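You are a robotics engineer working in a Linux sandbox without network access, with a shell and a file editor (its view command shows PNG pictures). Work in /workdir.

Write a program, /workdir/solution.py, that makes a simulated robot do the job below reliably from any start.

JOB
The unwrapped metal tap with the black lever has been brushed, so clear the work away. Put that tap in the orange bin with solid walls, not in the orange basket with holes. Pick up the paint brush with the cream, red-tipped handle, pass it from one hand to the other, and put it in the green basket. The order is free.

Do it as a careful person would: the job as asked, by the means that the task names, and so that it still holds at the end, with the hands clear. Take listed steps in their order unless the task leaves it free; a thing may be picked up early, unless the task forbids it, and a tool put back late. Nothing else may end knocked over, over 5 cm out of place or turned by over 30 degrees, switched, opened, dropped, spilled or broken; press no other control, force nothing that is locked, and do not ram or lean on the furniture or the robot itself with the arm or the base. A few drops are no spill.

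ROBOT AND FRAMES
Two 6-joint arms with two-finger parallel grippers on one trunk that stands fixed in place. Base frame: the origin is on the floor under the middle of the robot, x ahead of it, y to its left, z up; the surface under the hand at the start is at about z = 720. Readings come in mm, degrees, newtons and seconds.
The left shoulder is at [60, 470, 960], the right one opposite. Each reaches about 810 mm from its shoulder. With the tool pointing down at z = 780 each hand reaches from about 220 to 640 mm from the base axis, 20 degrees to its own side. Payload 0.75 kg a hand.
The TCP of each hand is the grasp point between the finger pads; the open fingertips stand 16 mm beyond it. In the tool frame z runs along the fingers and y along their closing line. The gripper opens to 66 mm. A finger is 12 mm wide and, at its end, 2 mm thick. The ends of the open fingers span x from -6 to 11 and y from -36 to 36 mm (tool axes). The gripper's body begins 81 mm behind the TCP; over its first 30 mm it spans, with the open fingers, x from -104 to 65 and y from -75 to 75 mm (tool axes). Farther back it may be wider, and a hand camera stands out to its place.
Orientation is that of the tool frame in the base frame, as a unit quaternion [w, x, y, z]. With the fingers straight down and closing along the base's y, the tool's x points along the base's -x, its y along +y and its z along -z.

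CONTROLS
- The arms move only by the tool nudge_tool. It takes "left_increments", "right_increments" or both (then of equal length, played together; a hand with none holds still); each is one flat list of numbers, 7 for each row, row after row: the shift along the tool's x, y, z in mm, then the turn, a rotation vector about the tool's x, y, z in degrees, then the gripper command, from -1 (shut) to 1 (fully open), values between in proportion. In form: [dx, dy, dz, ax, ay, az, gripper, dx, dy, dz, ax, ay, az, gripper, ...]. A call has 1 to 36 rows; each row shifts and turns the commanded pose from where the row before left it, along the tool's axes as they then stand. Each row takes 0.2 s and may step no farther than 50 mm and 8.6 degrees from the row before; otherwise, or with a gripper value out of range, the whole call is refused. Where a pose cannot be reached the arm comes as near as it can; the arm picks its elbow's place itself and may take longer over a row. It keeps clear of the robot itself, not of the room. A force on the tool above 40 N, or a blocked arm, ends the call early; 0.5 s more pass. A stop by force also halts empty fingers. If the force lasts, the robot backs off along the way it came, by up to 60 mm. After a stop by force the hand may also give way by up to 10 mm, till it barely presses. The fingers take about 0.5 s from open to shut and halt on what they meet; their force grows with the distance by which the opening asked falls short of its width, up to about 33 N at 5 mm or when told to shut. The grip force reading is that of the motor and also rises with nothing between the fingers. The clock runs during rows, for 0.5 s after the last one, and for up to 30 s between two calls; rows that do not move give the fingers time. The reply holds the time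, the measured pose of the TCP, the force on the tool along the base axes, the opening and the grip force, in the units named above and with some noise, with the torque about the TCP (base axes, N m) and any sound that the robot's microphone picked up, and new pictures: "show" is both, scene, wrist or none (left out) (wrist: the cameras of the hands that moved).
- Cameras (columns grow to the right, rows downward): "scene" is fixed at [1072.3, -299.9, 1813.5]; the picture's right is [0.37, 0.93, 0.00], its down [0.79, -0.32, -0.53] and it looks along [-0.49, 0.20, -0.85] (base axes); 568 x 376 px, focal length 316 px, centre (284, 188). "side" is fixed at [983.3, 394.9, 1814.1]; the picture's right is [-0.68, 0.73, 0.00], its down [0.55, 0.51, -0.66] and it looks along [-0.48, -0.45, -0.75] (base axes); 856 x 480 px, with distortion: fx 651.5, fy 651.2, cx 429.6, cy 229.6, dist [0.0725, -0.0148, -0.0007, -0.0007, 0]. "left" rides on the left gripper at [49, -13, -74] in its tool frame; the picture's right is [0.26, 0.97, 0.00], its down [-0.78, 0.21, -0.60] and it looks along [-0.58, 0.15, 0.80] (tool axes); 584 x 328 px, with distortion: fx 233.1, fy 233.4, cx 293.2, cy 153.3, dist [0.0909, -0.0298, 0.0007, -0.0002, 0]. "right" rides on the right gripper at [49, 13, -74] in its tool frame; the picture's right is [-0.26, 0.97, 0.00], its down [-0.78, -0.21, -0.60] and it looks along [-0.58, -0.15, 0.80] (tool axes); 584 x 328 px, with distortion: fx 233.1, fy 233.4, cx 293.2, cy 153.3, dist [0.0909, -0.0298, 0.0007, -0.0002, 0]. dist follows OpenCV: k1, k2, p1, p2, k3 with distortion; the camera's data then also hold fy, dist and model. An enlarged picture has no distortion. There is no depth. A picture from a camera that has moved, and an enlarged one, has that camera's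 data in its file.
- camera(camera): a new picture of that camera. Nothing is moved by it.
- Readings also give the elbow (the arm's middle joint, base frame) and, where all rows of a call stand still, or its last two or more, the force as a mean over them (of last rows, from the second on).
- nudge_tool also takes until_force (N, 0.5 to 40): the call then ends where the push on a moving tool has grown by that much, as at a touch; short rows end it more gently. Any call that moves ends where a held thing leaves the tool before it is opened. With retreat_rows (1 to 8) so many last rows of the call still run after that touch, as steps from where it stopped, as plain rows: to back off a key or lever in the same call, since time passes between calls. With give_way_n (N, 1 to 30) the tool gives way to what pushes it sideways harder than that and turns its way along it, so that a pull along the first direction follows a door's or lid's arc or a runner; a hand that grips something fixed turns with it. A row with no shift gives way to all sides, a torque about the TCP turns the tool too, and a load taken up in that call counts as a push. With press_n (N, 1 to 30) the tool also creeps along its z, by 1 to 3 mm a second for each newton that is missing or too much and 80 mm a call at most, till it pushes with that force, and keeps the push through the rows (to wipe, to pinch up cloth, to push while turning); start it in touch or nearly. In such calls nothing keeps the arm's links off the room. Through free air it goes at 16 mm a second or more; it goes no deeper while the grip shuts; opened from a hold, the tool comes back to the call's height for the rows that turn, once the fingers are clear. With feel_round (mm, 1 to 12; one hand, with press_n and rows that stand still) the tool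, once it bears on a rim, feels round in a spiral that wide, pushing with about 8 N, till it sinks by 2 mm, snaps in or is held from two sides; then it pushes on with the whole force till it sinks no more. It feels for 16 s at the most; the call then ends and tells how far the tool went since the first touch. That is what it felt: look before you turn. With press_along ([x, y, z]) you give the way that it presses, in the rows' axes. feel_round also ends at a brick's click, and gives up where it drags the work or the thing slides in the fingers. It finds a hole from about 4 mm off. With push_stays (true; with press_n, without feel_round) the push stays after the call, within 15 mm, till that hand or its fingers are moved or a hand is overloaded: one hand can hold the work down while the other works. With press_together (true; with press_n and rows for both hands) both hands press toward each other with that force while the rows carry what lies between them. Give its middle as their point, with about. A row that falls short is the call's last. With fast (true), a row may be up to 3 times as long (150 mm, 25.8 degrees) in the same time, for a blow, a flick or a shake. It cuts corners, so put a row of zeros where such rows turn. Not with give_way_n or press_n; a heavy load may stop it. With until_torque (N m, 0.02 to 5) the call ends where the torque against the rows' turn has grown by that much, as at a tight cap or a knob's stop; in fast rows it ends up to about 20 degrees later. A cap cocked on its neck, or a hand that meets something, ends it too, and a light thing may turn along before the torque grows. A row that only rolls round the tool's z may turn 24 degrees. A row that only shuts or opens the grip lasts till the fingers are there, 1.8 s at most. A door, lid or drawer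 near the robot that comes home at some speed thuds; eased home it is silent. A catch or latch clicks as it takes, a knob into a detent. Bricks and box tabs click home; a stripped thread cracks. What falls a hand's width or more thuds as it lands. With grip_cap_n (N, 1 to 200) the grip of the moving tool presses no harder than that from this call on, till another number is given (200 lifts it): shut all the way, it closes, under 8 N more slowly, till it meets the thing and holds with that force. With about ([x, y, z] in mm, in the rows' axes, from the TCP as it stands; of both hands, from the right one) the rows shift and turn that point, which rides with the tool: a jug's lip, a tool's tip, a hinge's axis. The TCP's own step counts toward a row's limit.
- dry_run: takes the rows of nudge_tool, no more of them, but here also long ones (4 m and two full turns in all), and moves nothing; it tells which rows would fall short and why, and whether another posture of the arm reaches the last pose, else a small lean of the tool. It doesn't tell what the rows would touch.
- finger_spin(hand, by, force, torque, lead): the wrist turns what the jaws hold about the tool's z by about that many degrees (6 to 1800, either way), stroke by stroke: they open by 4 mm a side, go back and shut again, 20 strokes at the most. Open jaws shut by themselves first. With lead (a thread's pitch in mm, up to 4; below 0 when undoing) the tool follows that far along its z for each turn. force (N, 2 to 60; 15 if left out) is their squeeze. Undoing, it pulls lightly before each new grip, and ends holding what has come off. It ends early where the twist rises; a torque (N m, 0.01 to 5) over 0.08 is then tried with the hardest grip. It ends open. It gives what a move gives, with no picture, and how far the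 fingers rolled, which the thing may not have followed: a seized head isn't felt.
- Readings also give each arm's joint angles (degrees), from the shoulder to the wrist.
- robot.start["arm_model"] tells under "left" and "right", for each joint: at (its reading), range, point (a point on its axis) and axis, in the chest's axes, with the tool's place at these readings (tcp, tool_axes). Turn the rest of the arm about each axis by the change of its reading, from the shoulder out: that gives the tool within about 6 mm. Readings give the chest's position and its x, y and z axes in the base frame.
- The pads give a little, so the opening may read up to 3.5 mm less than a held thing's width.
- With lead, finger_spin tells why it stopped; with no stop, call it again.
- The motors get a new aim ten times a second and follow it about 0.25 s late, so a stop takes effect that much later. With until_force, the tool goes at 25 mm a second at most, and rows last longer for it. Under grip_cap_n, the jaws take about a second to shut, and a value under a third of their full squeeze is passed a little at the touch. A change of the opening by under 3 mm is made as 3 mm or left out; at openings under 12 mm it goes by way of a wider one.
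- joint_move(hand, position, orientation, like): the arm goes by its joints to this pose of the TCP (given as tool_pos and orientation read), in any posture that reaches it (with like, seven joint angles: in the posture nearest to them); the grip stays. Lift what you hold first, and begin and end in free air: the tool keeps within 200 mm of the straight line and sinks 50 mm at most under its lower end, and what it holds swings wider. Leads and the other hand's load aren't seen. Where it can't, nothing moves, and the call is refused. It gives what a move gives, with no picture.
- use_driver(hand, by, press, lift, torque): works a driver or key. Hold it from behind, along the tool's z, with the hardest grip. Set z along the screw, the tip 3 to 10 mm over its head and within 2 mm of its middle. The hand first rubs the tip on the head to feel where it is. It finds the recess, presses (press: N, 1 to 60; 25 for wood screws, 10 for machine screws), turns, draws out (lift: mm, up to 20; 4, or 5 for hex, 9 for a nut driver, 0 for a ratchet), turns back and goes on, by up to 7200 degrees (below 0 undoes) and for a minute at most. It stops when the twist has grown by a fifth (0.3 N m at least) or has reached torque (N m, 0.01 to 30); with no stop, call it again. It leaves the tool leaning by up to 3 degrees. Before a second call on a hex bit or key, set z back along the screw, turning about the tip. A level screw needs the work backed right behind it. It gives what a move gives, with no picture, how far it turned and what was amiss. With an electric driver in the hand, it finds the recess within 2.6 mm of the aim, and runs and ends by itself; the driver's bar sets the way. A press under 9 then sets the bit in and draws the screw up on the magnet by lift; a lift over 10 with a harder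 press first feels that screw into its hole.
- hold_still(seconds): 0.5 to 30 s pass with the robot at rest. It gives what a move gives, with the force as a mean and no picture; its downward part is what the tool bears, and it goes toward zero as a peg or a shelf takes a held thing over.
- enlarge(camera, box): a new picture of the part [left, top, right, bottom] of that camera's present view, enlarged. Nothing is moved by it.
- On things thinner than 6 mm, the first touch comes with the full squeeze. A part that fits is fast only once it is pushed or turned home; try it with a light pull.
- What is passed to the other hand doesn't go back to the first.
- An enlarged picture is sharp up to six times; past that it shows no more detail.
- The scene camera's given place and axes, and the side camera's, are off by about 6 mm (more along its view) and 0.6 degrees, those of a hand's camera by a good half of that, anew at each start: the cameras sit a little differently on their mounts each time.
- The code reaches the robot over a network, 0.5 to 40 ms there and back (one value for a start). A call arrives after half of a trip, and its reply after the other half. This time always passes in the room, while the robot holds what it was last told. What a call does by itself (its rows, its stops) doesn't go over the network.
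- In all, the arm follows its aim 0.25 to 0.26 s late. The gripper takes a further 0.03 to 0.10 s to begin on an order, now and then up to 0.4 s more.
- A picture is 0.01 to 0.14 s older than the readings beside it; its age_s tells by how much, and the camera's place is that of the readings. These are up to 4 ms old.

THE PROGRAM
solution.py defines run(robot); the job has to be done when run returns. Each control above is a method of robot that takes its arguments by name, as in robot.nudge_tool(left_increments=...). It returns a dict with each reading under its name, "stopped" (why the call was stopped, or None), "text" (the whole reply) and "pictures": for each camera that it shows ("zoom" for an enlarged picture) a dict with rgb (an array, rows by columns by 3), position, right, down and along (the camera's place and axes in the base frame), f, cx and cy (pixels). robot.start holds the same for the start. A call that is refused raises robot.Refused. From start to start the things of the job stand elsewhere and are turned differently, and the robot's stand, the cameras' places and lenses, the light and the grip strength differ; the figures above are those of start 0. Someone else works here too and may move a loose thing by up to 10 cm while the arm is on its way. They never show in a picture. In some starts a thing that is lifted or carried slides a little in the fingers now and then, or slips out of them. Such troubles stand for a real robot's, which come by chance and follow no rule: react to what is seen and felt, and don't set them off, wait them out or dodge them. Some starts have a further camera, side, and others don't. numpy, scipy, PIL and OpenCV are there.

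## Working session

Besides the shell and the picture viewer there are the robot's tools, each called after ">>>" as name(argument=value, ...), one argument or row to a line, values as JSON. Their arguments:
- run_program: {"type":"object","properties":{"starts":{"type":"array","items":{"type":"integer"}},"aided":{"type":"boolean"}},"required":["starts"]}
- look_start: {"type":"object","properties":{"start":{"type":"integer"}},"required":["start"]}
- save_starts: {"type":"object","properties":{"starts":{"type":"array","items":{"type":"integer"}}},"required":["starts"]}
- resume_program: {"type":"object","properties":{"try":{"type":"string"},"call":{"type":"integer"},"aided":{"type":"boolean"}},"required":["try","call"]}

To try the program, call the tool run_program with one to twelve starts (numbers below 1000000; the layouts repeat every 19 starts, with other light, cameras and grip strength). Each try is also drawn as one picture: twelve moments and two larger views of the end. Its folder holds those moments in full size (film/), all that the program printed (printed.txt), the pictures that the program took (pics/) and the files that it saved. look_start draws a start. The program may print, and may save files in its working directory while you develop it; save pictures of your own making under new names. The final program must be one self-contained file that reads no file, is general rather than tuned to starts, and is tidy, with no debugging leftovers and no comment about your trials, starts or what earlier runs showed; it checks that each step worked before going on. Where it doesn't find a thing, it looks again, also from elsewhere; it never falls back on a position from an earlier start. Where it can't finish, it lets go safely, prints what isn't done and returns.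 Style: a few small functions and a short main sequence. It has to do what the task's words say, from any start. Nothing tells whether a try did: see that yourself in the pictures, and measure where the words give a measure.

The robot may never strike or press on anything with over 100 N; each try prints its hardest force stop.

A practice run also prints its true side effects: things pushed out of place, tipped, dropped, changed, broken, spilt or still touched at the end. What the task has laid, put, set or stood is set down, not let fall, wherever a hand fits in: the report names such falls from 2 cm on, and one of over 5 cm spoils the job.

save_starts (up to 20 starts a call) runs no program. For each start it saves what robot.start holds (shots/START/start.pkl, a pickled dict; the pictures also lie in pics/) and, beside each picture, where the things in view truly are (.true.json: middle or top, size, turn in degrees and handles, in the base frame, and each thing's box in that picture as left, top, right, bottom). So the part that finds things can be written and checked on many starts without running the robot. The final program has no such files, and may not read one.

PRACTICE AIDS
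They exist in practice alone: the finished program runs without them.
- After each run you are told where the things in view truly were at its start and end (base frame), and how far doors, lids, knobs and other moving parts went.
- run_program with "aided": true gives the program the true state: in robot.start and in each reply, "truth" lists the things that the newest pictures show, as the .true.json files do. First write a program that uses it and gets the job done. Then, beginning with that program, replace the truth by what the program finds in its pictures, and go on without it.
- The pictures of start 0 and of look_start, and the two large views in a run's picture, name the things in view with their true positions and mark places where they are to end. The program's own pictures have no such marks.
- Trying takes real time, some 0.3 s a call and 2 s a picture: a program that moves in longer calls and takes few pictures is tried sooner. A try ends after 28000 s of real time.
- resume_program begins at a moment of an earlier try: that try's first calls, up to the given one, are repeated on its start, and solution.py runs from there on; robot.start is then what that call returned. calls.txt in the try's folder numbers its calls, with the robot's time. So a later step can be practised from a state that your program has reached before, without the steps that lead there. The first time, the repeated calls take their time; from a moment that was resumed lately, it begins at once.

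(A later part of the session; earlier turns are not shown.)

View /workdir/runs/020_start213/film.png

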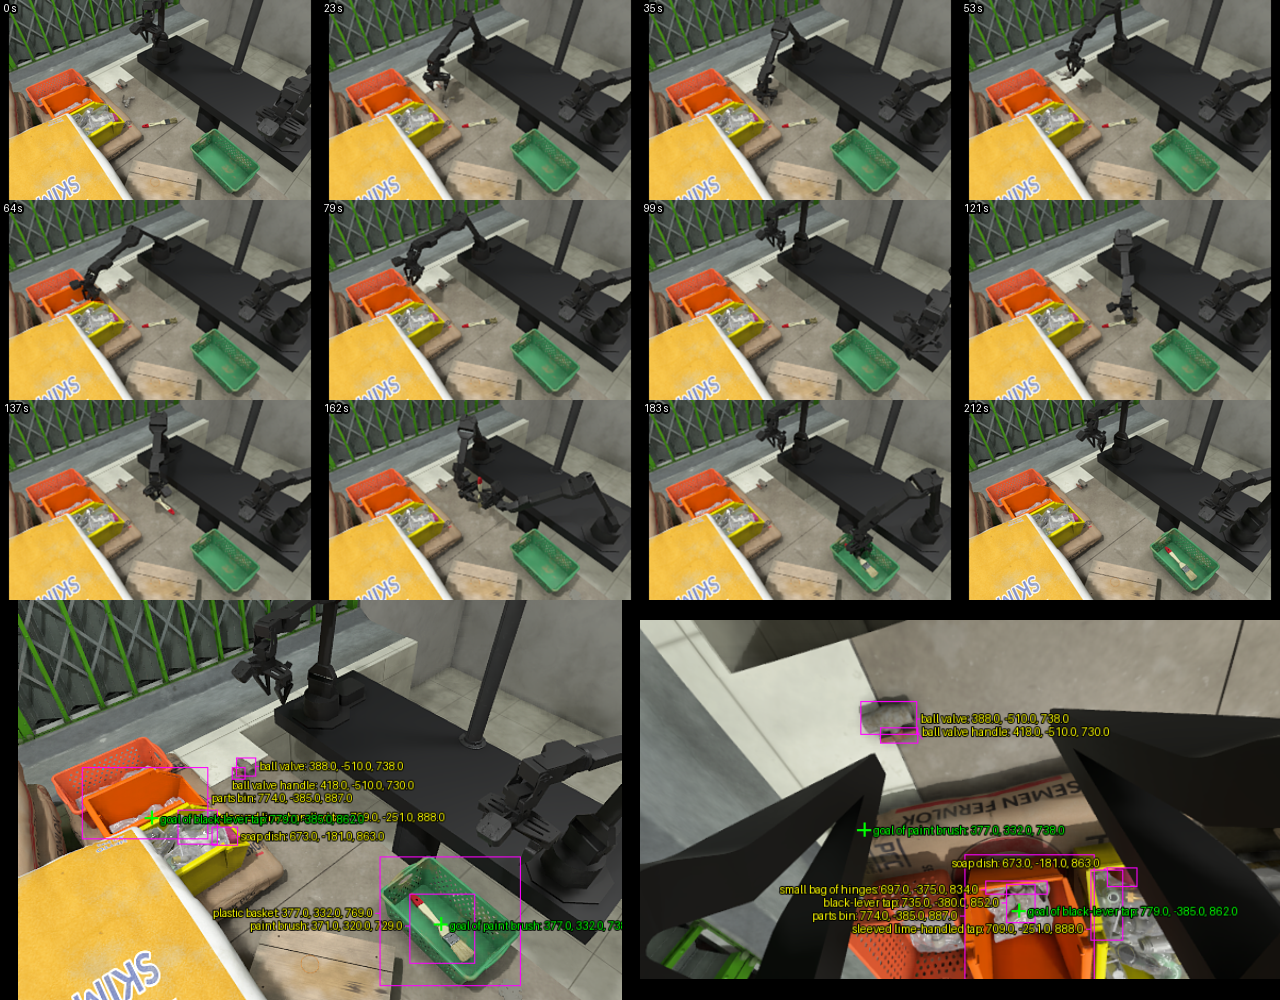

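>>> run_program(
  starts=[190012,380013,570014,760015,950016,19017,1918,48271,314159,271828,8675,999331],
)

```text
start 190012: the program ran to its end; ended at 210 s after 157 calls; force stops 0; side effects: none; picture: runs/021_start190012/film.png
truly, at the start (base frame, mm): black-lever tap middle [339.0, -314.0, 733.0], turned -170.0 degrees; parts bin middle [773.0, -284.0, 887.0], turned -93.0 degrees; paint brush middle [398.0, -16.0, 726.0], turned -131.0 degrees; plastic basket middle [389.0, 288.0, 769.0], turned 5.0 degrees; black-lever tap handle middle [329.0, -359.0, 729.0], turned to 0.0 degrees (shut 0.0, open 90.0)
truly, at the end (base frame, mm): black-lever tap middle [741.0, -276.0, 853.0], turned -5.0 degrees; parts bin middle [773.0, -284.0, 887.0], turned -93.0 degrees; paint brush middle [380.0, 289.0, 729.0], turned 95.0 degrees; plastic basket middle [390.0, 286.0, 769.0], turned 5.0 degrees; ball valve middle [388.0, -410.0, 738.0], turned -90.0 degrees; ball valve handle middle [418.0, -410.0, 730.0], turned to 0.0 degrees (shut 0.0, open 90.0); hinge leaf middle [683.0, -262.0, 838.0], turned to -0.0 degrees (shut 0.0, open 175.0); sleeved blue-sticker tap middle [700.0, -459.0, 837.0], turned 91.0 degrees; tap flange middle [698.0, -313.0, 825.0], turned -89.0 degrees
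truly, parts that move: black-lever tap handle turns from 0 (shut) to 90 (open) degrees: 0 at the start, 0 to 0.2 on the way, 0.2 at the end; ball valve handle turns from 0 (shut) to 90 (open) degrees: 0 at the start, 0 to 0 on the way, 0 at the end; hinge leaf turns from 0 (shut) to 175 (open) degrees: -0 at the start, -0 to -0 on the way, -0 at the end; long-lever tap handle turns from 0 (shut) to 90 (open) degrees: 0 at the start, 0 to 0.1 on the way, 0.1 at the end; hinge leaf turns from 0 (shut) to 175 (open) degrees: -0 at the start, -0 to -0 on the way, -0 at the end; hinge leaf turns from 0 (shut) to 175 (open) degrees: 2.9 at the start, 2.9 to 2.9 on the way, 2.9 at the end; valve box lid turns from 0 (shut) to 170 (open) degrees: -0 at the start, -0 to -0 on the way, -0 at the end

start 380013: the program ran to its end; ended at 211 s after 157 calls; force stops 0; side effects: none; picture: runs/021_start380013/film.png
truly, at the start (base frame, mm): black-lever tap middle [445.0, -302.0, 733.0], turned 88.0 degrees; parts bin middle [773.0, -335.0, 887.0], turned -93.0 degrees; paint brush middle [427.0, -106.0, 726.0], turned 46.0 degrees; plastic basket middle [398.0, 281.0, 769.0], turned -169.0 degrees; black-lever tap handle middle [403.0, -283.0, 729.0], turned to 0.0 degrees (shut 0.0, open 90.0)
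truly, at the end (base frame, mm): black-lever tap middle [739.0, -331.0, 852.0], turned 6.0 degrees; parts bin middle [774.0, -335.0, 887.0], turned -93.0 degrees; paint brush middle [390.0, 279.0, 729.0], turned 101.0 degrees; plastic basket middle [398.0, 281.0, 769.0], turned -169.0 degrees; ball valve middle [388.0, -460.0, 738.0], turned -90.0 degrees; ball valve handle middle [418.0, -460.0, 730.0], turned to 0.0 degrees (shut 0.0, open 90.0); hinge leaf middle [681.0, -314.0, 840.0], turned to -0.0 degrees (shut 0.0, open 175.0); tap flange middle [696.0, -366.0, 826.0], turned -88.0 degrees; small bag of hinges middle [698.0, -326.0, 833.0]; butt hinge middle [703.0, -315.0, 840.0], turned -95.0 degrees
truly, parts that move: black-lever tap handle turns from 0 (shut) to 90 (open) degrees: 0 at the start, 0 to 0 on the way, 0 at the end; ball valve handle turns from 0 (shut) to 90 (open) degrees: 0 at the start, 0 to 0 on the way, 0 at the end; hinge leaf turns from 0 (shut) to 175 (open) degrees: -0 at the start, -0 to -0 on the way, -0 at the end; long-lever tap handle turns from 0 (shut) to 90 (open) degrees: 0 at the start, 0 to 0.1 on the way, 0.1 at the end; hinge leaf turns from 0 (shut) to 175 (open) degrees: -0 at the start, -0 to -0 on the way, -0 at the end; hinge leaf turns from 0 (shut) to 175 (open) degrees: -0 at the start, -0 to -0 on the way, -0 at the end; valve box lid turns from 0 (shut) to 170 (open) degrees: -0 at the start, -0 to -0 on the way, -0 at the end

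start 570014: the program ran to its end; ended at 214 s after 157 calls; force stops 0; side effects: none; picture: runs/021_start570014/film.png
truly, at the start (base frame, mm): black-lever tap middle [405.0, -247.0, 733.0], turned 126.0 degrees; parts bin middle [773.0, -335.0, 887.0], turned -93.0 degrees; paint brush middle [404.0, -29.0, 726.0], turned 57.0 degrees; plastic basket middle [397.0, 263.0, 769.0], turned 167.0 degrees; black-lever tap handle middle [360.0, -259.0, 729.0], turned to 0.0 degrees (shut 0.0, open 90.0)
truly, at the end (base frame, mm): black-lever tap middle [737.0, -327.0, 853.0], turned -1.0 degrees; parts bin middle [774.0, -334.0, 887.0], turned -93.0 degrees; paint brush middle [389.0, 264.0, 729.0], turned 78.0 degrees; plastic basket middle [397.0, 263.0, 769.0], turned 167.0 degrees; ball valve middle [388.0, -460.0, 738.0], turned -90.0 degrees; ball valve handle middle [418.0, -460.0, 730.0], turned to 0.0 degrees (shut 0.0, open 90.0); hinge leaf middle [681.0, -314.0, 838.0], turned to -0.0 degrees (shut 0.0, open 175.0); tap flange middle [696.0, -366.0, 826.0], turned -89.0 degrees; small bag of hinges middle [698.0, -325.0, 833.0]; butt hinge middle [702.0, -315.0, 840.0], turned -93.0 degrees
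truly, parts that move: black-lever tap handle turns from 0 (shut) to 90 (open) degrees: 0 at the start, 0 to 0 on the way, 0 at the end; ball valve handle turns from 0 (shut) to 90 (open) degrees: 0 at the start, 0 to 0 on the way, 0 at the end; hinge leaf turns from 0 (shut) to 175 (open) degrees: -0 at the start, -0 to -0 on the way, -0 at the end; long-lever tap handle turns from 0 (shut) to 90 (open) degrees: 0 at the start, 0 to 0.2 on the way, 0.2 at the end; hinge leaf turns from 0 (shut) to 175 (open) degrees: -0 at the start, -0 to -0 on the way, -0 at the end; hinge leaf turns from 0 (shut) to 175 (open) degrees: 0 at the start, 0 to 0 on the way, 0 at the end; valve box lid turns from 0 (shut) to 170 (open) degrees: -0 at the start, -0 to -0 on the way, -0 at the end

start 760015: the program ran to its end; ended at 226 s after 172 calls; force stops 0; side effects: none; picture: runs/021_start760015/film.png
truly, at the start (base frame, mm): black-lever tap middle [330.0, -240.0, 733.0], turned -18.0 degrees; parts bin middle [773.0, -334.0, 887.0], turned -93.0 degrees; paint brush middle [339.0, -48.0, 726.0], turned 63.0 degrees; plastic basket middle [397.0, 247.0, 769.0], turned 169.0 degrees; black-lever tap handle middle [360.0, -205.0, 729.0], turned to 0.0 degrees (shut 0.0, open 90.0)
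truly, at the end (base frame, mm): black-lever tap middle [740.0, -319.0, 852.0], turned 1.0 degrees; parts bin middle [775.0, -334.0, 887.0], turned -93.0 degrees; paint brush middle [394.0, 249.0, 729.0], turned 79.0 degrees; plastic basket middle [397.0, 247.0, 769.0], turned 169.0 degrees; ball valve middle [388.0, -460.0, 738.0], turned -90.0 degrees; ball valve handle middle [418.0, -460.0, 730.0], turned to 0.0 degrees (shut 0.0, open 90.0); hinge leaf middle [684.0, -307.0, 839.0], turned to -0.0 degrees (shut 0.0, open 175.0); small bag of hinges middle [698.0, -318.0, 833.0]; tap flange middle [699.0, -363.0, 826.0], turned -92.0 degrees; butt hinge middle [703.0, -313.0, 836.0], turned -93.0 degrees; butt hinge middle [705.0, -308.0, 840.0], turned -93.0 degrees; butt hinge middle [706.0, -313.0, 831.0], turned -93.0 degrees
truly, parts that move: black-lever tap handle turns from 0 (shut) to 90 (open) degrees: 0 at the start, 0 to 0 on the way, 0 at the end; ball valve handle turns from 0 (shut) to 90 (open) degrees: 0 at the start, 0 to 0 on the way, 0 at the end; hinge leaf turns from 0 (shut) to 175 (open) degrees: -0 at the start, -0 to -0 on the way, -0 at the end; long-lever tap handle turns from 0 (shut) to 90 (open) degrees: 0 at the start, 0 to 0.1 on the way, 0.1 at the end; hinge leaf turns from 0 (shut) to 175 (open) degrees: -0 at the start, -0 to -0 on the way, -0 at the end; hinge leaf turns from 0 (shut) to 175 (open) degrees: -0 at the start, -0 to -0 on the way, -0 at the end; valve box lid turns from 0 (shut) to 170 (open) degrees: -0 at the start, -0 to -0 on the way, -0 at the end

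start 950016: the program ran to its end; ended at 190 s after 138 calls; force stops 0; side effects: none; picture: runs/021_start950016/film.png
truly, at the start (base frame, mm): black-lever tap middle [449.0, -315.0, 733.0], turned 56.0 degrees; parts bin middle [773.0, -334.0, 887.0], turned -93.0 degrees; paint brush middle [362.0, -39.0, 726.0], turned 54.0 degrees; plastic basket middle [389.0, 388.0, 769.0], turned -171.0 degrees; black-lever tap handle middle [423.0, -276.0, 729.0], turned to 0.0 degrees (shut 0.0, open 90.0)
truly, at the end (base frame, mm): black-lever tap middle [734.0, -330.0, 853.0], turned 5.0 degrees; parts bin middle [773.0, -334.0, 887.0], turned -93.0 degrees; paint brush middle [393.0, 374.0, 729.0], turned 96.0 degrees; plastic basket middle [389.0, 387.0, 769.0], turned -171.0 degrees; ball valve middle [388.0, -460.0, 738.0], turned -90.0 degrees; ball valve handle middle [418.0, -460.0, 730.0], turned to 0.0 degrees (shut 0.0, open 90.0); hinge leaf middle [680.0, -314.0, 837.0], turned to 0.1 degrees (shut 0.0, open 175.0); tap flange middle [695.0, -365.0, 826.0], turned -89.0 degrees; butt hinge middle [700.0, -315.0, 840.0], turned -94.0 degrees; small bag of hinges middle [698.0, -325.0, 833.0]
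truly, parts that move: black-lever tap handle turns from 0 (shut) to 90 (open) degrees: 0 at the start, 0 to 0 on the way, 0 at the end; ball valve handle turns from 0 (shut) to 90 (open) degrees: 0 at the start, 0 to 0 on the way, 0 at the end; hinge leaf turns from 0 (shut) to 175 (open) degrees: -0 at the start, -0 to 0.1 on the way, 0.1 at the end; long-lever tap handle turns from 0 (shut) to 90 (open) degrees: 0 at the start, 0 to 0 on the way, 0 at the end; hinge leaf turns from 0 (shut) to 175 (open) degrees: 0.1 at the start, 0.1 to 0.1 on the way, 0.1 at the end; hinge leaf turns from 0 (shut) to 175 (open) degrees: -0 at the start, -0 to -0 on the way, -0 at the end; valve box lid turns from 0 (shut) to 170 (open) degrees: -0 at the start, -0 to -0 on the way, -0 at the end

start 19017: the program ran to its end; ended at 210 s after 159 calls; force stops 0; side effects: none; picture: runs/021_start19017/film.png
truly, at the start (base frame, mm): black-lever tap middle [322.0, -290.0, 734.0], turned 132.0 degrees; parts bin middle [773.0, -284.0, 887.0], turned -93.0 degrees; paint brush middle [370.0, -88.0, 726.0], turned -54.0 degrees; plastic basket middle [394.0, 334.0, 769.0], turned -3.0 degrees; black-lever tap handle middle [278.0, -305.0, 729.0], turned to -0.0 degrees (shut 0.0, open 90.0)
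truly, at the end (base frame, mm): black-lever tap middle [745.0, -274.0, 853.0], turned -5.0 degrees; parts bin middle [773.0, -284.0, 887.0], turned -93.0 degrees; paint brush middle [389.0, 340.0, 729.0], turned 88.0 degrees; plastic basket middle [394.0, 334.0, 769.0], turned -3.0 degrees; ball valve middle [388.0, -410.0, 738.0], turned -90.0 degrees; ball valve handle middle [418.0, -410.0, 730.0], turned to 0.0 degrees (shut 0.0, open 90.0); hinge leaf middle [681.0, -265.0, 839.0], turned to -0.0 degrees (shut 0.0, open 175.0); sleeved blue-sticker tap middle [700.0, -459.0, 837.0], turned 91.0 degrees; tap flange middle [699.0, -314.0, 825.0], turned -84.0 degrees; small bag of hinges middle [698.0, -274.0, 833.0]; butt hinge middle [703.0, -265.0, 840.0], turned -90.0 degrees
truly, parts that move: black-lever tap handle turns from 0 (shut) to 90 (open) degrees: -0 at the start, -0 to -0 on the way, 0 at the end; ball valve handle turns from 0 (shut) to 90 (open) degrees: 0 at the start, 0 to 0 on the way, 0 at the end; hinge leaf turns from 0 (shut) to 175 (open) degrees: -0 at the start, -0 to -0 on the way, -0 at the end; long-lever tap handle turns from 0 (shut) to 90 (open) degrees: 0 at the start, 0 to 0.1 on the way, 0.1 at the end; hinge leaf turns from 0 (shut) to 175 (open) degrees: -0 at the start, -0 to -0 on the way, -0 at the end; hinge leaf turns from 0 (shut) to 175 (open) degrees: 1.3 at the start, 1.3 to 1.3 on the way, 1.3 at the end; valve box lid turns from 0 (shut) to 170 (open) degrees: -0 at the start, -0 to -0 on the way, -0 at the end

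start 1918: the program ran to its end; ended at 203 s after 156 calls; force stops 0; side effects: none; picture: runs/021_start1918/film.png
truly, at the start (base frame, mm): black-lever tap middle [414.0, -274.0, 733.0], turned -128.0 degrees; parts bin middle [773.0, -334.0, 887.0], turned -93.0 degrees; paint brush middle [368.0, -126.0, 726.0], turned -175.0 degrees; plastic basket middle [388.0, 332.0, 769.0], turned -171.0 degrees
truly, at the end (base frame, mm): black-lever tap middle [741.0, -320.0, 852.0], turned -1.0 degrees; parts bin middle [773.0, -334.0, 887.0], turned -93.0 degrees; paint brush middle [387.0, 336.0, 729.0], turned 99.0 degrees; plastic basket middle [388.0, 332.0, 769.0], turned -171.0 degrees; ball valve middle [388.0, -460.0, 738.0], turned -90.0 degrees; ball valve handle middle [418.0, -460.0, 730.0], turned to 0.0 degrees (shut 0.0, open 90.0); hinge leaf middle [681.0, -314.0, 839.0], turned to -0.0 degrees (shut 0.0, open 175.0); hinge leaf middle [682.0, -314.0, 831.0], turned to 0.0 degrees (shut 0.0, open 175.0); tap flange middle [696.0, -365.0, 826.0], turned -89.0 degrees; small bag of hinges middle [698.0, -325.0, 833.0]; butt hinge middle [702.0, -315.0, 840.0], turned -93.0 degrees; butt hinge middle [703.0, -315.0, 836.0], turned -92.0 degrees
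truly, parts that move: ball valve handle turns from 0 (shut) to 90 (open) degrees: 0 at the start, 0 to 0 on the way, 0 at the end; black-lever tap handle turns from 0 (shut) to 90 (open) degrees: 0 at the start, 0 to 0.2 on the way, 0.2 at the end; hinge leaf turns from 0 (shut) to 175 (open) degrees: -0 at the start, -0 to -0 on the way, -0 at the end; hinge leaf turns from 0 (shut) to 175 (open) degrees: 0 at the start, 0 to 0 on the way, 0 at the end; long-lever tap handle turns from 0 (shut) to 90 (open) degrees: 0 at the start, 0 to 0 on the way, 0 at the end; hinge leaf turns from 0 (shut) to 175 (open) degrees: -0 at the start, -0 to -0 on the way, -0 at the end; hinge leaf turns from 0 (shut) to 175 (open) degrees: -0 at the start, -0 to -0 on the way, -0 at the end; hinge leaf turns from 0 (shut) to 175 (open) degrees: 0 at the start, 0 to 0 on the way, 0 at the end

start 48271: the program ran to its end; ended at 200 s after 146 calls; force stops 0; side effects: none; picture: runs/021_start48271/film.png
truly, at the start (base frame, mm): black-lever tap middle [397.0, -224.0, 733.0], turned 78.0 degrees; parts bin middle [773.0, -335.0, 887.0], turned -93.0 degrees; paint brush middle [366.0, -13.0, 726.0], turned -141.0 degrees; plastic basket middle [394.0, 319.0, 769.0], turned -174.0 degrees; black-lever tap handle middle [359.0, -198.0, 729.0], turned to 0.0 degrees (shut 0.0, open 90.0)
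truly, at the end (base frame, mm): black-lever tap middle [737.0, -327.0, 853.0], turned -1.0 degrees; parts bin middle [773.0, -335.0, 887.0], turned -93.0 degrees; paint brush middle [403.0, 310.0, 729.0], turned 95.0 degrees; plastic basket middle [394.0, 319.0, 769.0], turned -173.0 degrees; ball valve middle [388.0, -460.0, 738.0], turned -90.0 degrees; ball valve handle middle [418.0, -460.0, 730.0], turned to 0.0 degrees (shut 0.0, open 90.0); hinge leaf middle [680.0, -315.0, 838.0], turned to -0.0 degrees (shut 0.0, open 175.0); butt hinge middle [701.0, -316.0, 840.0], turned -93.0 degrees; small bag of hinges middle [697.0, -325.0, 833.0]; tap flange middle [697.0, -366.0, 826.0], turned -88.0 degrees
truly, parts that move: black-lever tap handle turns from 0 (shut) to 90 (open) degrees: 0 at the start, 0 to 0 on the way, 0 at the end; ball valve handle turns from 0 (shut) to 90 (open) degrees: 0 at the start, 0 to 0 on the way, 0 at the end; hinge leaf turns from 0 (shut) to 175 (open) degrees: -0 at the start, -0 to -0 on the way, -0 at the end; long-lever tap handle turns from 0 (shut) to 90 (open) degrees: 0 at the start, 0 to 0.2 on the way, 0.2 at the end; hinge leaf turns from 0 (shut) to 175 (open) degrees: -0 at the start, -0 to -0 on the way, -0 at the end; hinge leaf turns from 0 (shut) to 175 (open) degrees: 0 at the start, 0 to 0 on the way, 0 at the end; valve box lid turns from 0 (shut) to 170 (open) degrees: -0 at the start, -0 to -0 on the way, -0 at the end

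start 314159: the program ran to its end; ended at 211 s after 154 calls; force stops 0; side effects: none; picture: runs/021_start314159/film.png
truly, at the start (base frame, mm): black-lever tap middle [445.0, -302.0, 733.0], turned 88.0 degrees; parts bin middle [773.0, -334.0, 887.0], turned -93.0 degrees; paint brush middle [427.0, -106.0, 726.0], turned 46.0 degrees; plastic basket middle [398.0, 281.0, 769.0], turned -169.0 degrees; black-lever tap handle middle [403.0, -283.0, 729.0], turned to 0.0 degrees (shut 0.0, open 90.0)
truly, at the end (base frame, mm): black-lever tap middle [735.0, -335.0, 853.0], turned 5.0 degrees; parts bin middle [774.0, -334.0, 887.0], turned -93.0 degrees; paint brush middle [390.0, 277.0, 729.0], turned 96.0 degrees; plastic basket middle [396.0, 281.0, 769.0], turned -169.0 degrees; ball valve middle [388.0, -460.0, 738.0], turned -90.0 degrees; ball valve handle middle [418.0, -460.0, 730.0], turned to 0.0 degrees (shut 0.0, open 90.0); hinge leaf middle [680.0, -313.0, 839.0], turned to -0.0 degrees (shut 0.0, open 175.0); small bag of hinges middle [697.0, -325.0, 834.0]; tap flange middle [696.0, -366.0, 826.0], turned -89.0 degrees; butt hinge middle [701.0, -315.0, 840.0], turned -94.0 degrees; butt hinge middle [703.0, -314.0, 836.0], turned -93.0 degrees
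truly, parts that move: black-lever tap handle turns from 0 (shut) to 90 (open) degrees: 0 at the start, 0 to 0 on the way, 0 at the end; ball valve handle turns from 0 (shut) to 90 (open) degrees: 0 at the start, 0 to 0 on the way, 0 at the end; hinge leaf turns from 0 (shut) to 175 (open) degrees: -0 at the start, -0 to -0 on the way, -0 at the end; long-lever tap handle turns from 0 (shut) to 90 (open) degrees: 0 at the start, 0 to 0.1 on the way, 0.1 at the end; hinge leaf turns from 0 (shut) to 175 (open) degrees: -0 at the start, -0 to -0 on the way, -0 at the end; hinge leaf turns from 0 (shut) to 175 (open) degrees: 0 at the start, 0 to 0 on the way, 0 at the end; hinge leaf turns from 0 (shut) to 175 (open) degrees: 2.2 at the start, 2.2 to 2.2 on the way, 2.2 at the end; valve box lid turns from 0 (shut) to 170 (open) degrees: -0 at the start, -0 to -0 on the way, -0 at the end

start 271828: the program ran to its end; ended at 226 s after 164 calls; force stops 0; side effects: none; picture: runs/021_start271828/film.png
truly, at the start (base frame, mm): black-lever tap middle [405.0, -247.0, 733.0], turned 126.0 degrees; parts bin middle [773.0, -334.0, 887.0], turned -93.0 degrees; paint brush middle [404.0, -29.0, 726.0], turned 57.0 degrees; plastic basket middle [397.0, 263.0, 769.0], turned 167.0 degrees; black-lever tap handle middle [360.0, -259.0, 729.0], turned to 0.0 degrees (shut 0.0, open 90.0)
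truly, at the end (base frame, mm): black-lever tap middle [738.0, -333.0, 853.0], turned 3.0 degrees; parts bin middle [775.0, -335.0, 887.0], turned -93.0 degrees; paint brush middle [391.0, 263.0, 729.0], turned 78.0 degrees; plastic basket middle [397.0, 263.0, 769.0], turned 167.0 degrees; ball valve middle [388.0, -460.0, 738.0], turned -90.0 degrees; ball valve handle middle [418.0, -460.0, 730.0], turned to 0.0 degrees (shut 0.0, open 90.0); hinge leaf middle [681.0, -308.0, 839.0], turned to -0.0 degrees (shut 0.0, open 175.0); tap flange middle [695.0, -361.0, 825.0], turned -90.0 degrees; small bag of hinges middle [698.0, -321.0, 833.0]; butt hinge middle [702.0, -309.0, 840.0], turned -94.0 degrees; butt hinge middle [703.0, -309.0, 836.0], turned -93.0 degrees; butt hinge middle [705.0, -309.0, 831.0], turned -93.0 degrees
truly, parts that move: black-lever tap handle turns from 0 (shut) to 90 (open) degrees: 0 at the start, 0 to 0 on the way, 0 at the end; ball valve handle turns from 0 (shut) to 90 (open) degrees: 0 at the start, 0 to 0 on the way, 0 at the end; hinge leaf turns from 0 (shut) to 175 (open) degrees: -0 at the start, -0 to -0 on the way, -0 at the end; long-lever tap handle turns from 0 (shut) to 90 (open) degrees: 0 at the start, 0 to 0.1 on the way, 0.1 at the end; hinge leaf turns from 0 (shut) to 175 (open) degrees: -0 at the start, -0 to -0 on the way, -0 at the end; hinge leaf turns from 0 (shut) to 175 (open) degrees: -0 at the start, -0 to -0 on the way, -0 at the end; valve box lid turns from 0 (shut) to 170 (open) degrees: -0 at the start, -0 to -0 on the way, -0 at the end

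start 8675: the program ran to its end; ended at 194 s after 140 calls; force stops 0; side effects: none; picture: runs/021_start8675/film.png
truly, at the start (base frame, mm): black-lever tap middle [397.0, -224.0, 733.0], turned 78.0 degrees; parts bin middle [773.0, -334.0, 887.0], turned -93.0 degrees; paint brush middle [366.0, -12.0, 726.0], turned -140.0 degrees; plastic basket middle [394.0, 319.0, 769.0], turned -173.0 degrees; black-lever tap handle middle [359.0, -198.0, 729.0], turned to 0.0 degrees (shut 0.0, open 90.0)
truly, at the end (base frame, mm): black-lever tap middle [736.0, -329.0, 853.0], turned 1.0 degrees; parts bin middle [773.0, -334.0, 887.0], turned -93.0 degrees; paint brush middle [393.0, 314.0, 729.0], turned 94.0 degrees; plastic basket middle [395.0, 319.0, 769.0], turned -174.0 degrees; ball valve middle [388.0, -460.0, 738.0], turned -90.0 degrees; ball valve handle middle [418.0, -460.0, 730.0], turned to 0.0 degrees (shut 0.0, open 90.0); hinge leaf middle [679.0, -312.0, 839.0], turned to 0.0 degrees (shut 0.0, open 175.0); butt hinge middle [701.0, -314.0, 840.0], turned -94.0 degrees; small bag of hinges middle [698.0, -325.0, 833.0]; butt hinge middle [701.0, -314.0, 836.0], turned -93.0 degrees; butt hinge middle [705.0, -314.0, 831.0], turned -93.0 degrees
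truly, parts that move: black-lever tap handle turns from 0 (shut) to 90 (open) degrees: 0 at the start, 0 to 0 on the way, 0 at the end; ball valve handle turns from 0 (shut) to 90 (open) degrees: 0 at the start, 0 to 0 on the way, 0 at the end; hinge leaf turns from 0 (shut) to 175 (open) degrees: -0 at the start, -0 to -0 on the way, 0 at the end; long-lever tap handle turns from 0 (shut) to 90 (open) degrees: 0 at the start, 0 to 0 on the way, 0 at the end; hinge leaf turns from 0 (shut) to 175 (open) degrees: 0 at the start, 0 to 0 on the way, 0 at the end; hinge leaf turns from 0 (shut) to 175 (open) degrees: 0.1 at the start, 0.1 to 0.1 on the way, 0.1 at the end; valve box lid turns from 0 (shut) to 170 (open) degrees: -0 at the start, -0 to -0 on the way, -0 at the end

start 999331: the program ran to its end; ended at 201 s after 148 calls; force stops 0; side effects: none; picture: runs/021_start999331/film.png
truly, at the start (base frame, mm): black-lever tap middle [305.0, -299.0, 734.0], turned 90.0 degrees; parts bin middle [773.0, -334.0, 887.0], turned -93.0 degrees; paint brush middle [427.0, -209.0, 726.0], turned 73.0 degrees; plastic basket middle [390.0, 291.0, 769.0], turned -163.0 degrees; black-lever tap handle middle [262.0, -282.0, 729.0], turned to -0.0 degrees (shut 0.0, open 90.0)
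truly, at the end (base frame, mm): black-lever tap middle [736.0, -326.0, 853.0], turned -6.0 degrees; parts bin middle [774.0, -334.0, 887.0], turned -93.0 degrees; paint brush middle [390.0, 293.0, 729.0], turned 107.0 degrees; plastic basket middle [390.0, 291.0, 769.0], turned -163.0 degrees; ball valve middle [388.0, -460.0, 738.0], turned -90.0 degrees; ball valve handle middle [418.0, -460.0, 730.0], turned to 0.0 degrees (shut 0.0, open 90.0); hinge leaf middle [680.0, -313.0, 839.0], turned to -0.0 degrees (shut 0.0, open 175.0); small bag of hinges middle [698.0, -323.0, 834.0]; butt hinge middle [701.0, -314.0, 840.0], turned -93.0 degrees; tap flange middle [697.0, -364.0, 826.0], turned -88.0 degrees; butt hinge middle [702.0, -314.0, 837.0], turned -93.0 degrees; butt hinge middle [705.0, -314.0, 831.0], turned -93.0 degrees
truly, parts that move: black-lever tap handle turns from 0 (shut) to 90 (open) degrees: -0 at the start, -0 to -0 on the way, 0 at the end; ball valve handle turns from 0 (shut) to 90 (open) degrees: 0 at the start, 0 to 0 on the way, 0 at the end; hinge leaf turns from 0 (shut) to 175 (open) degrees: -0 at the start, -0 to -0 on the way, -0 at the end; long-lever tap handle turns from 0 (shut) to 90 (open) degrees: 0 at the start, 0 to 0.1 on the way, 0.1 at the end; hinge leaf turns from 0 (shut) to 175 (open) degrees: -0 at the start, -0 to -0 on the way, -0 at the end; hinge leaf turns from 0 (shut) to 175 (open) degrees: 0 at the start, 0 to 0 on the way, 0 at the end; valve box lid turns from 0 (shut) to 170 (open) degrees: -0 at the start, -0 to -0 on the way, -0 at the end
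```

```bash
cd /workdir; for d in runs/021_*; do echo "== $d: $(cat $d/printed.txt | head -5)"; done; ls runs/021_start760015; head -3 runs/021_start760015/calls.txt | cut -c1-250; md5sum solution.py tmp/final.py
```

```text
== runs/021_start190012: 
== runs/021_start19017: 
== runs/021_start1918: 
== runs/021_start271828: 
== runs/021_start314159: 
== runs/021_start380013: 
== runs/021_start48271: 
== runs/021_start570014: 
== runs/021_start760015: 
== runs/021_start8675: 
== runs/021_start950016: 
== runs/021_start999331: 
calls.txt
film
film.png
pics
printed.txt
solution.py
1 0.1 s enlarge
2 1.4 s enlarge
3 4.9 s joint_move
17c23f084f9b83605a345d6bfa1c6f67  solution.py
17c23f084f9b83605a345d6bfa1c6f67  tmp/final.py
```

View /workdir/runs/021_start760015/film.png

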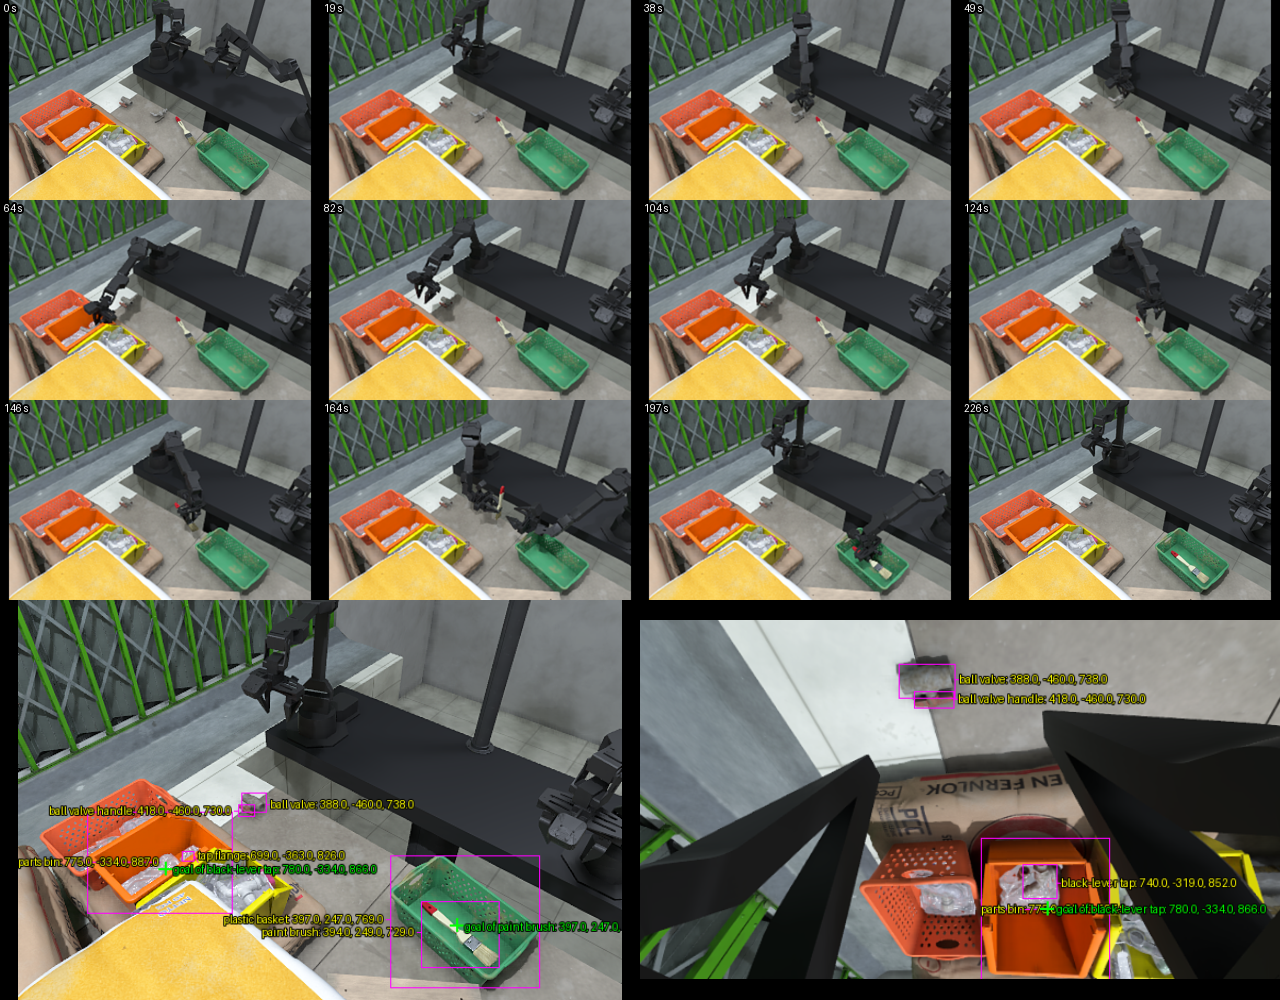

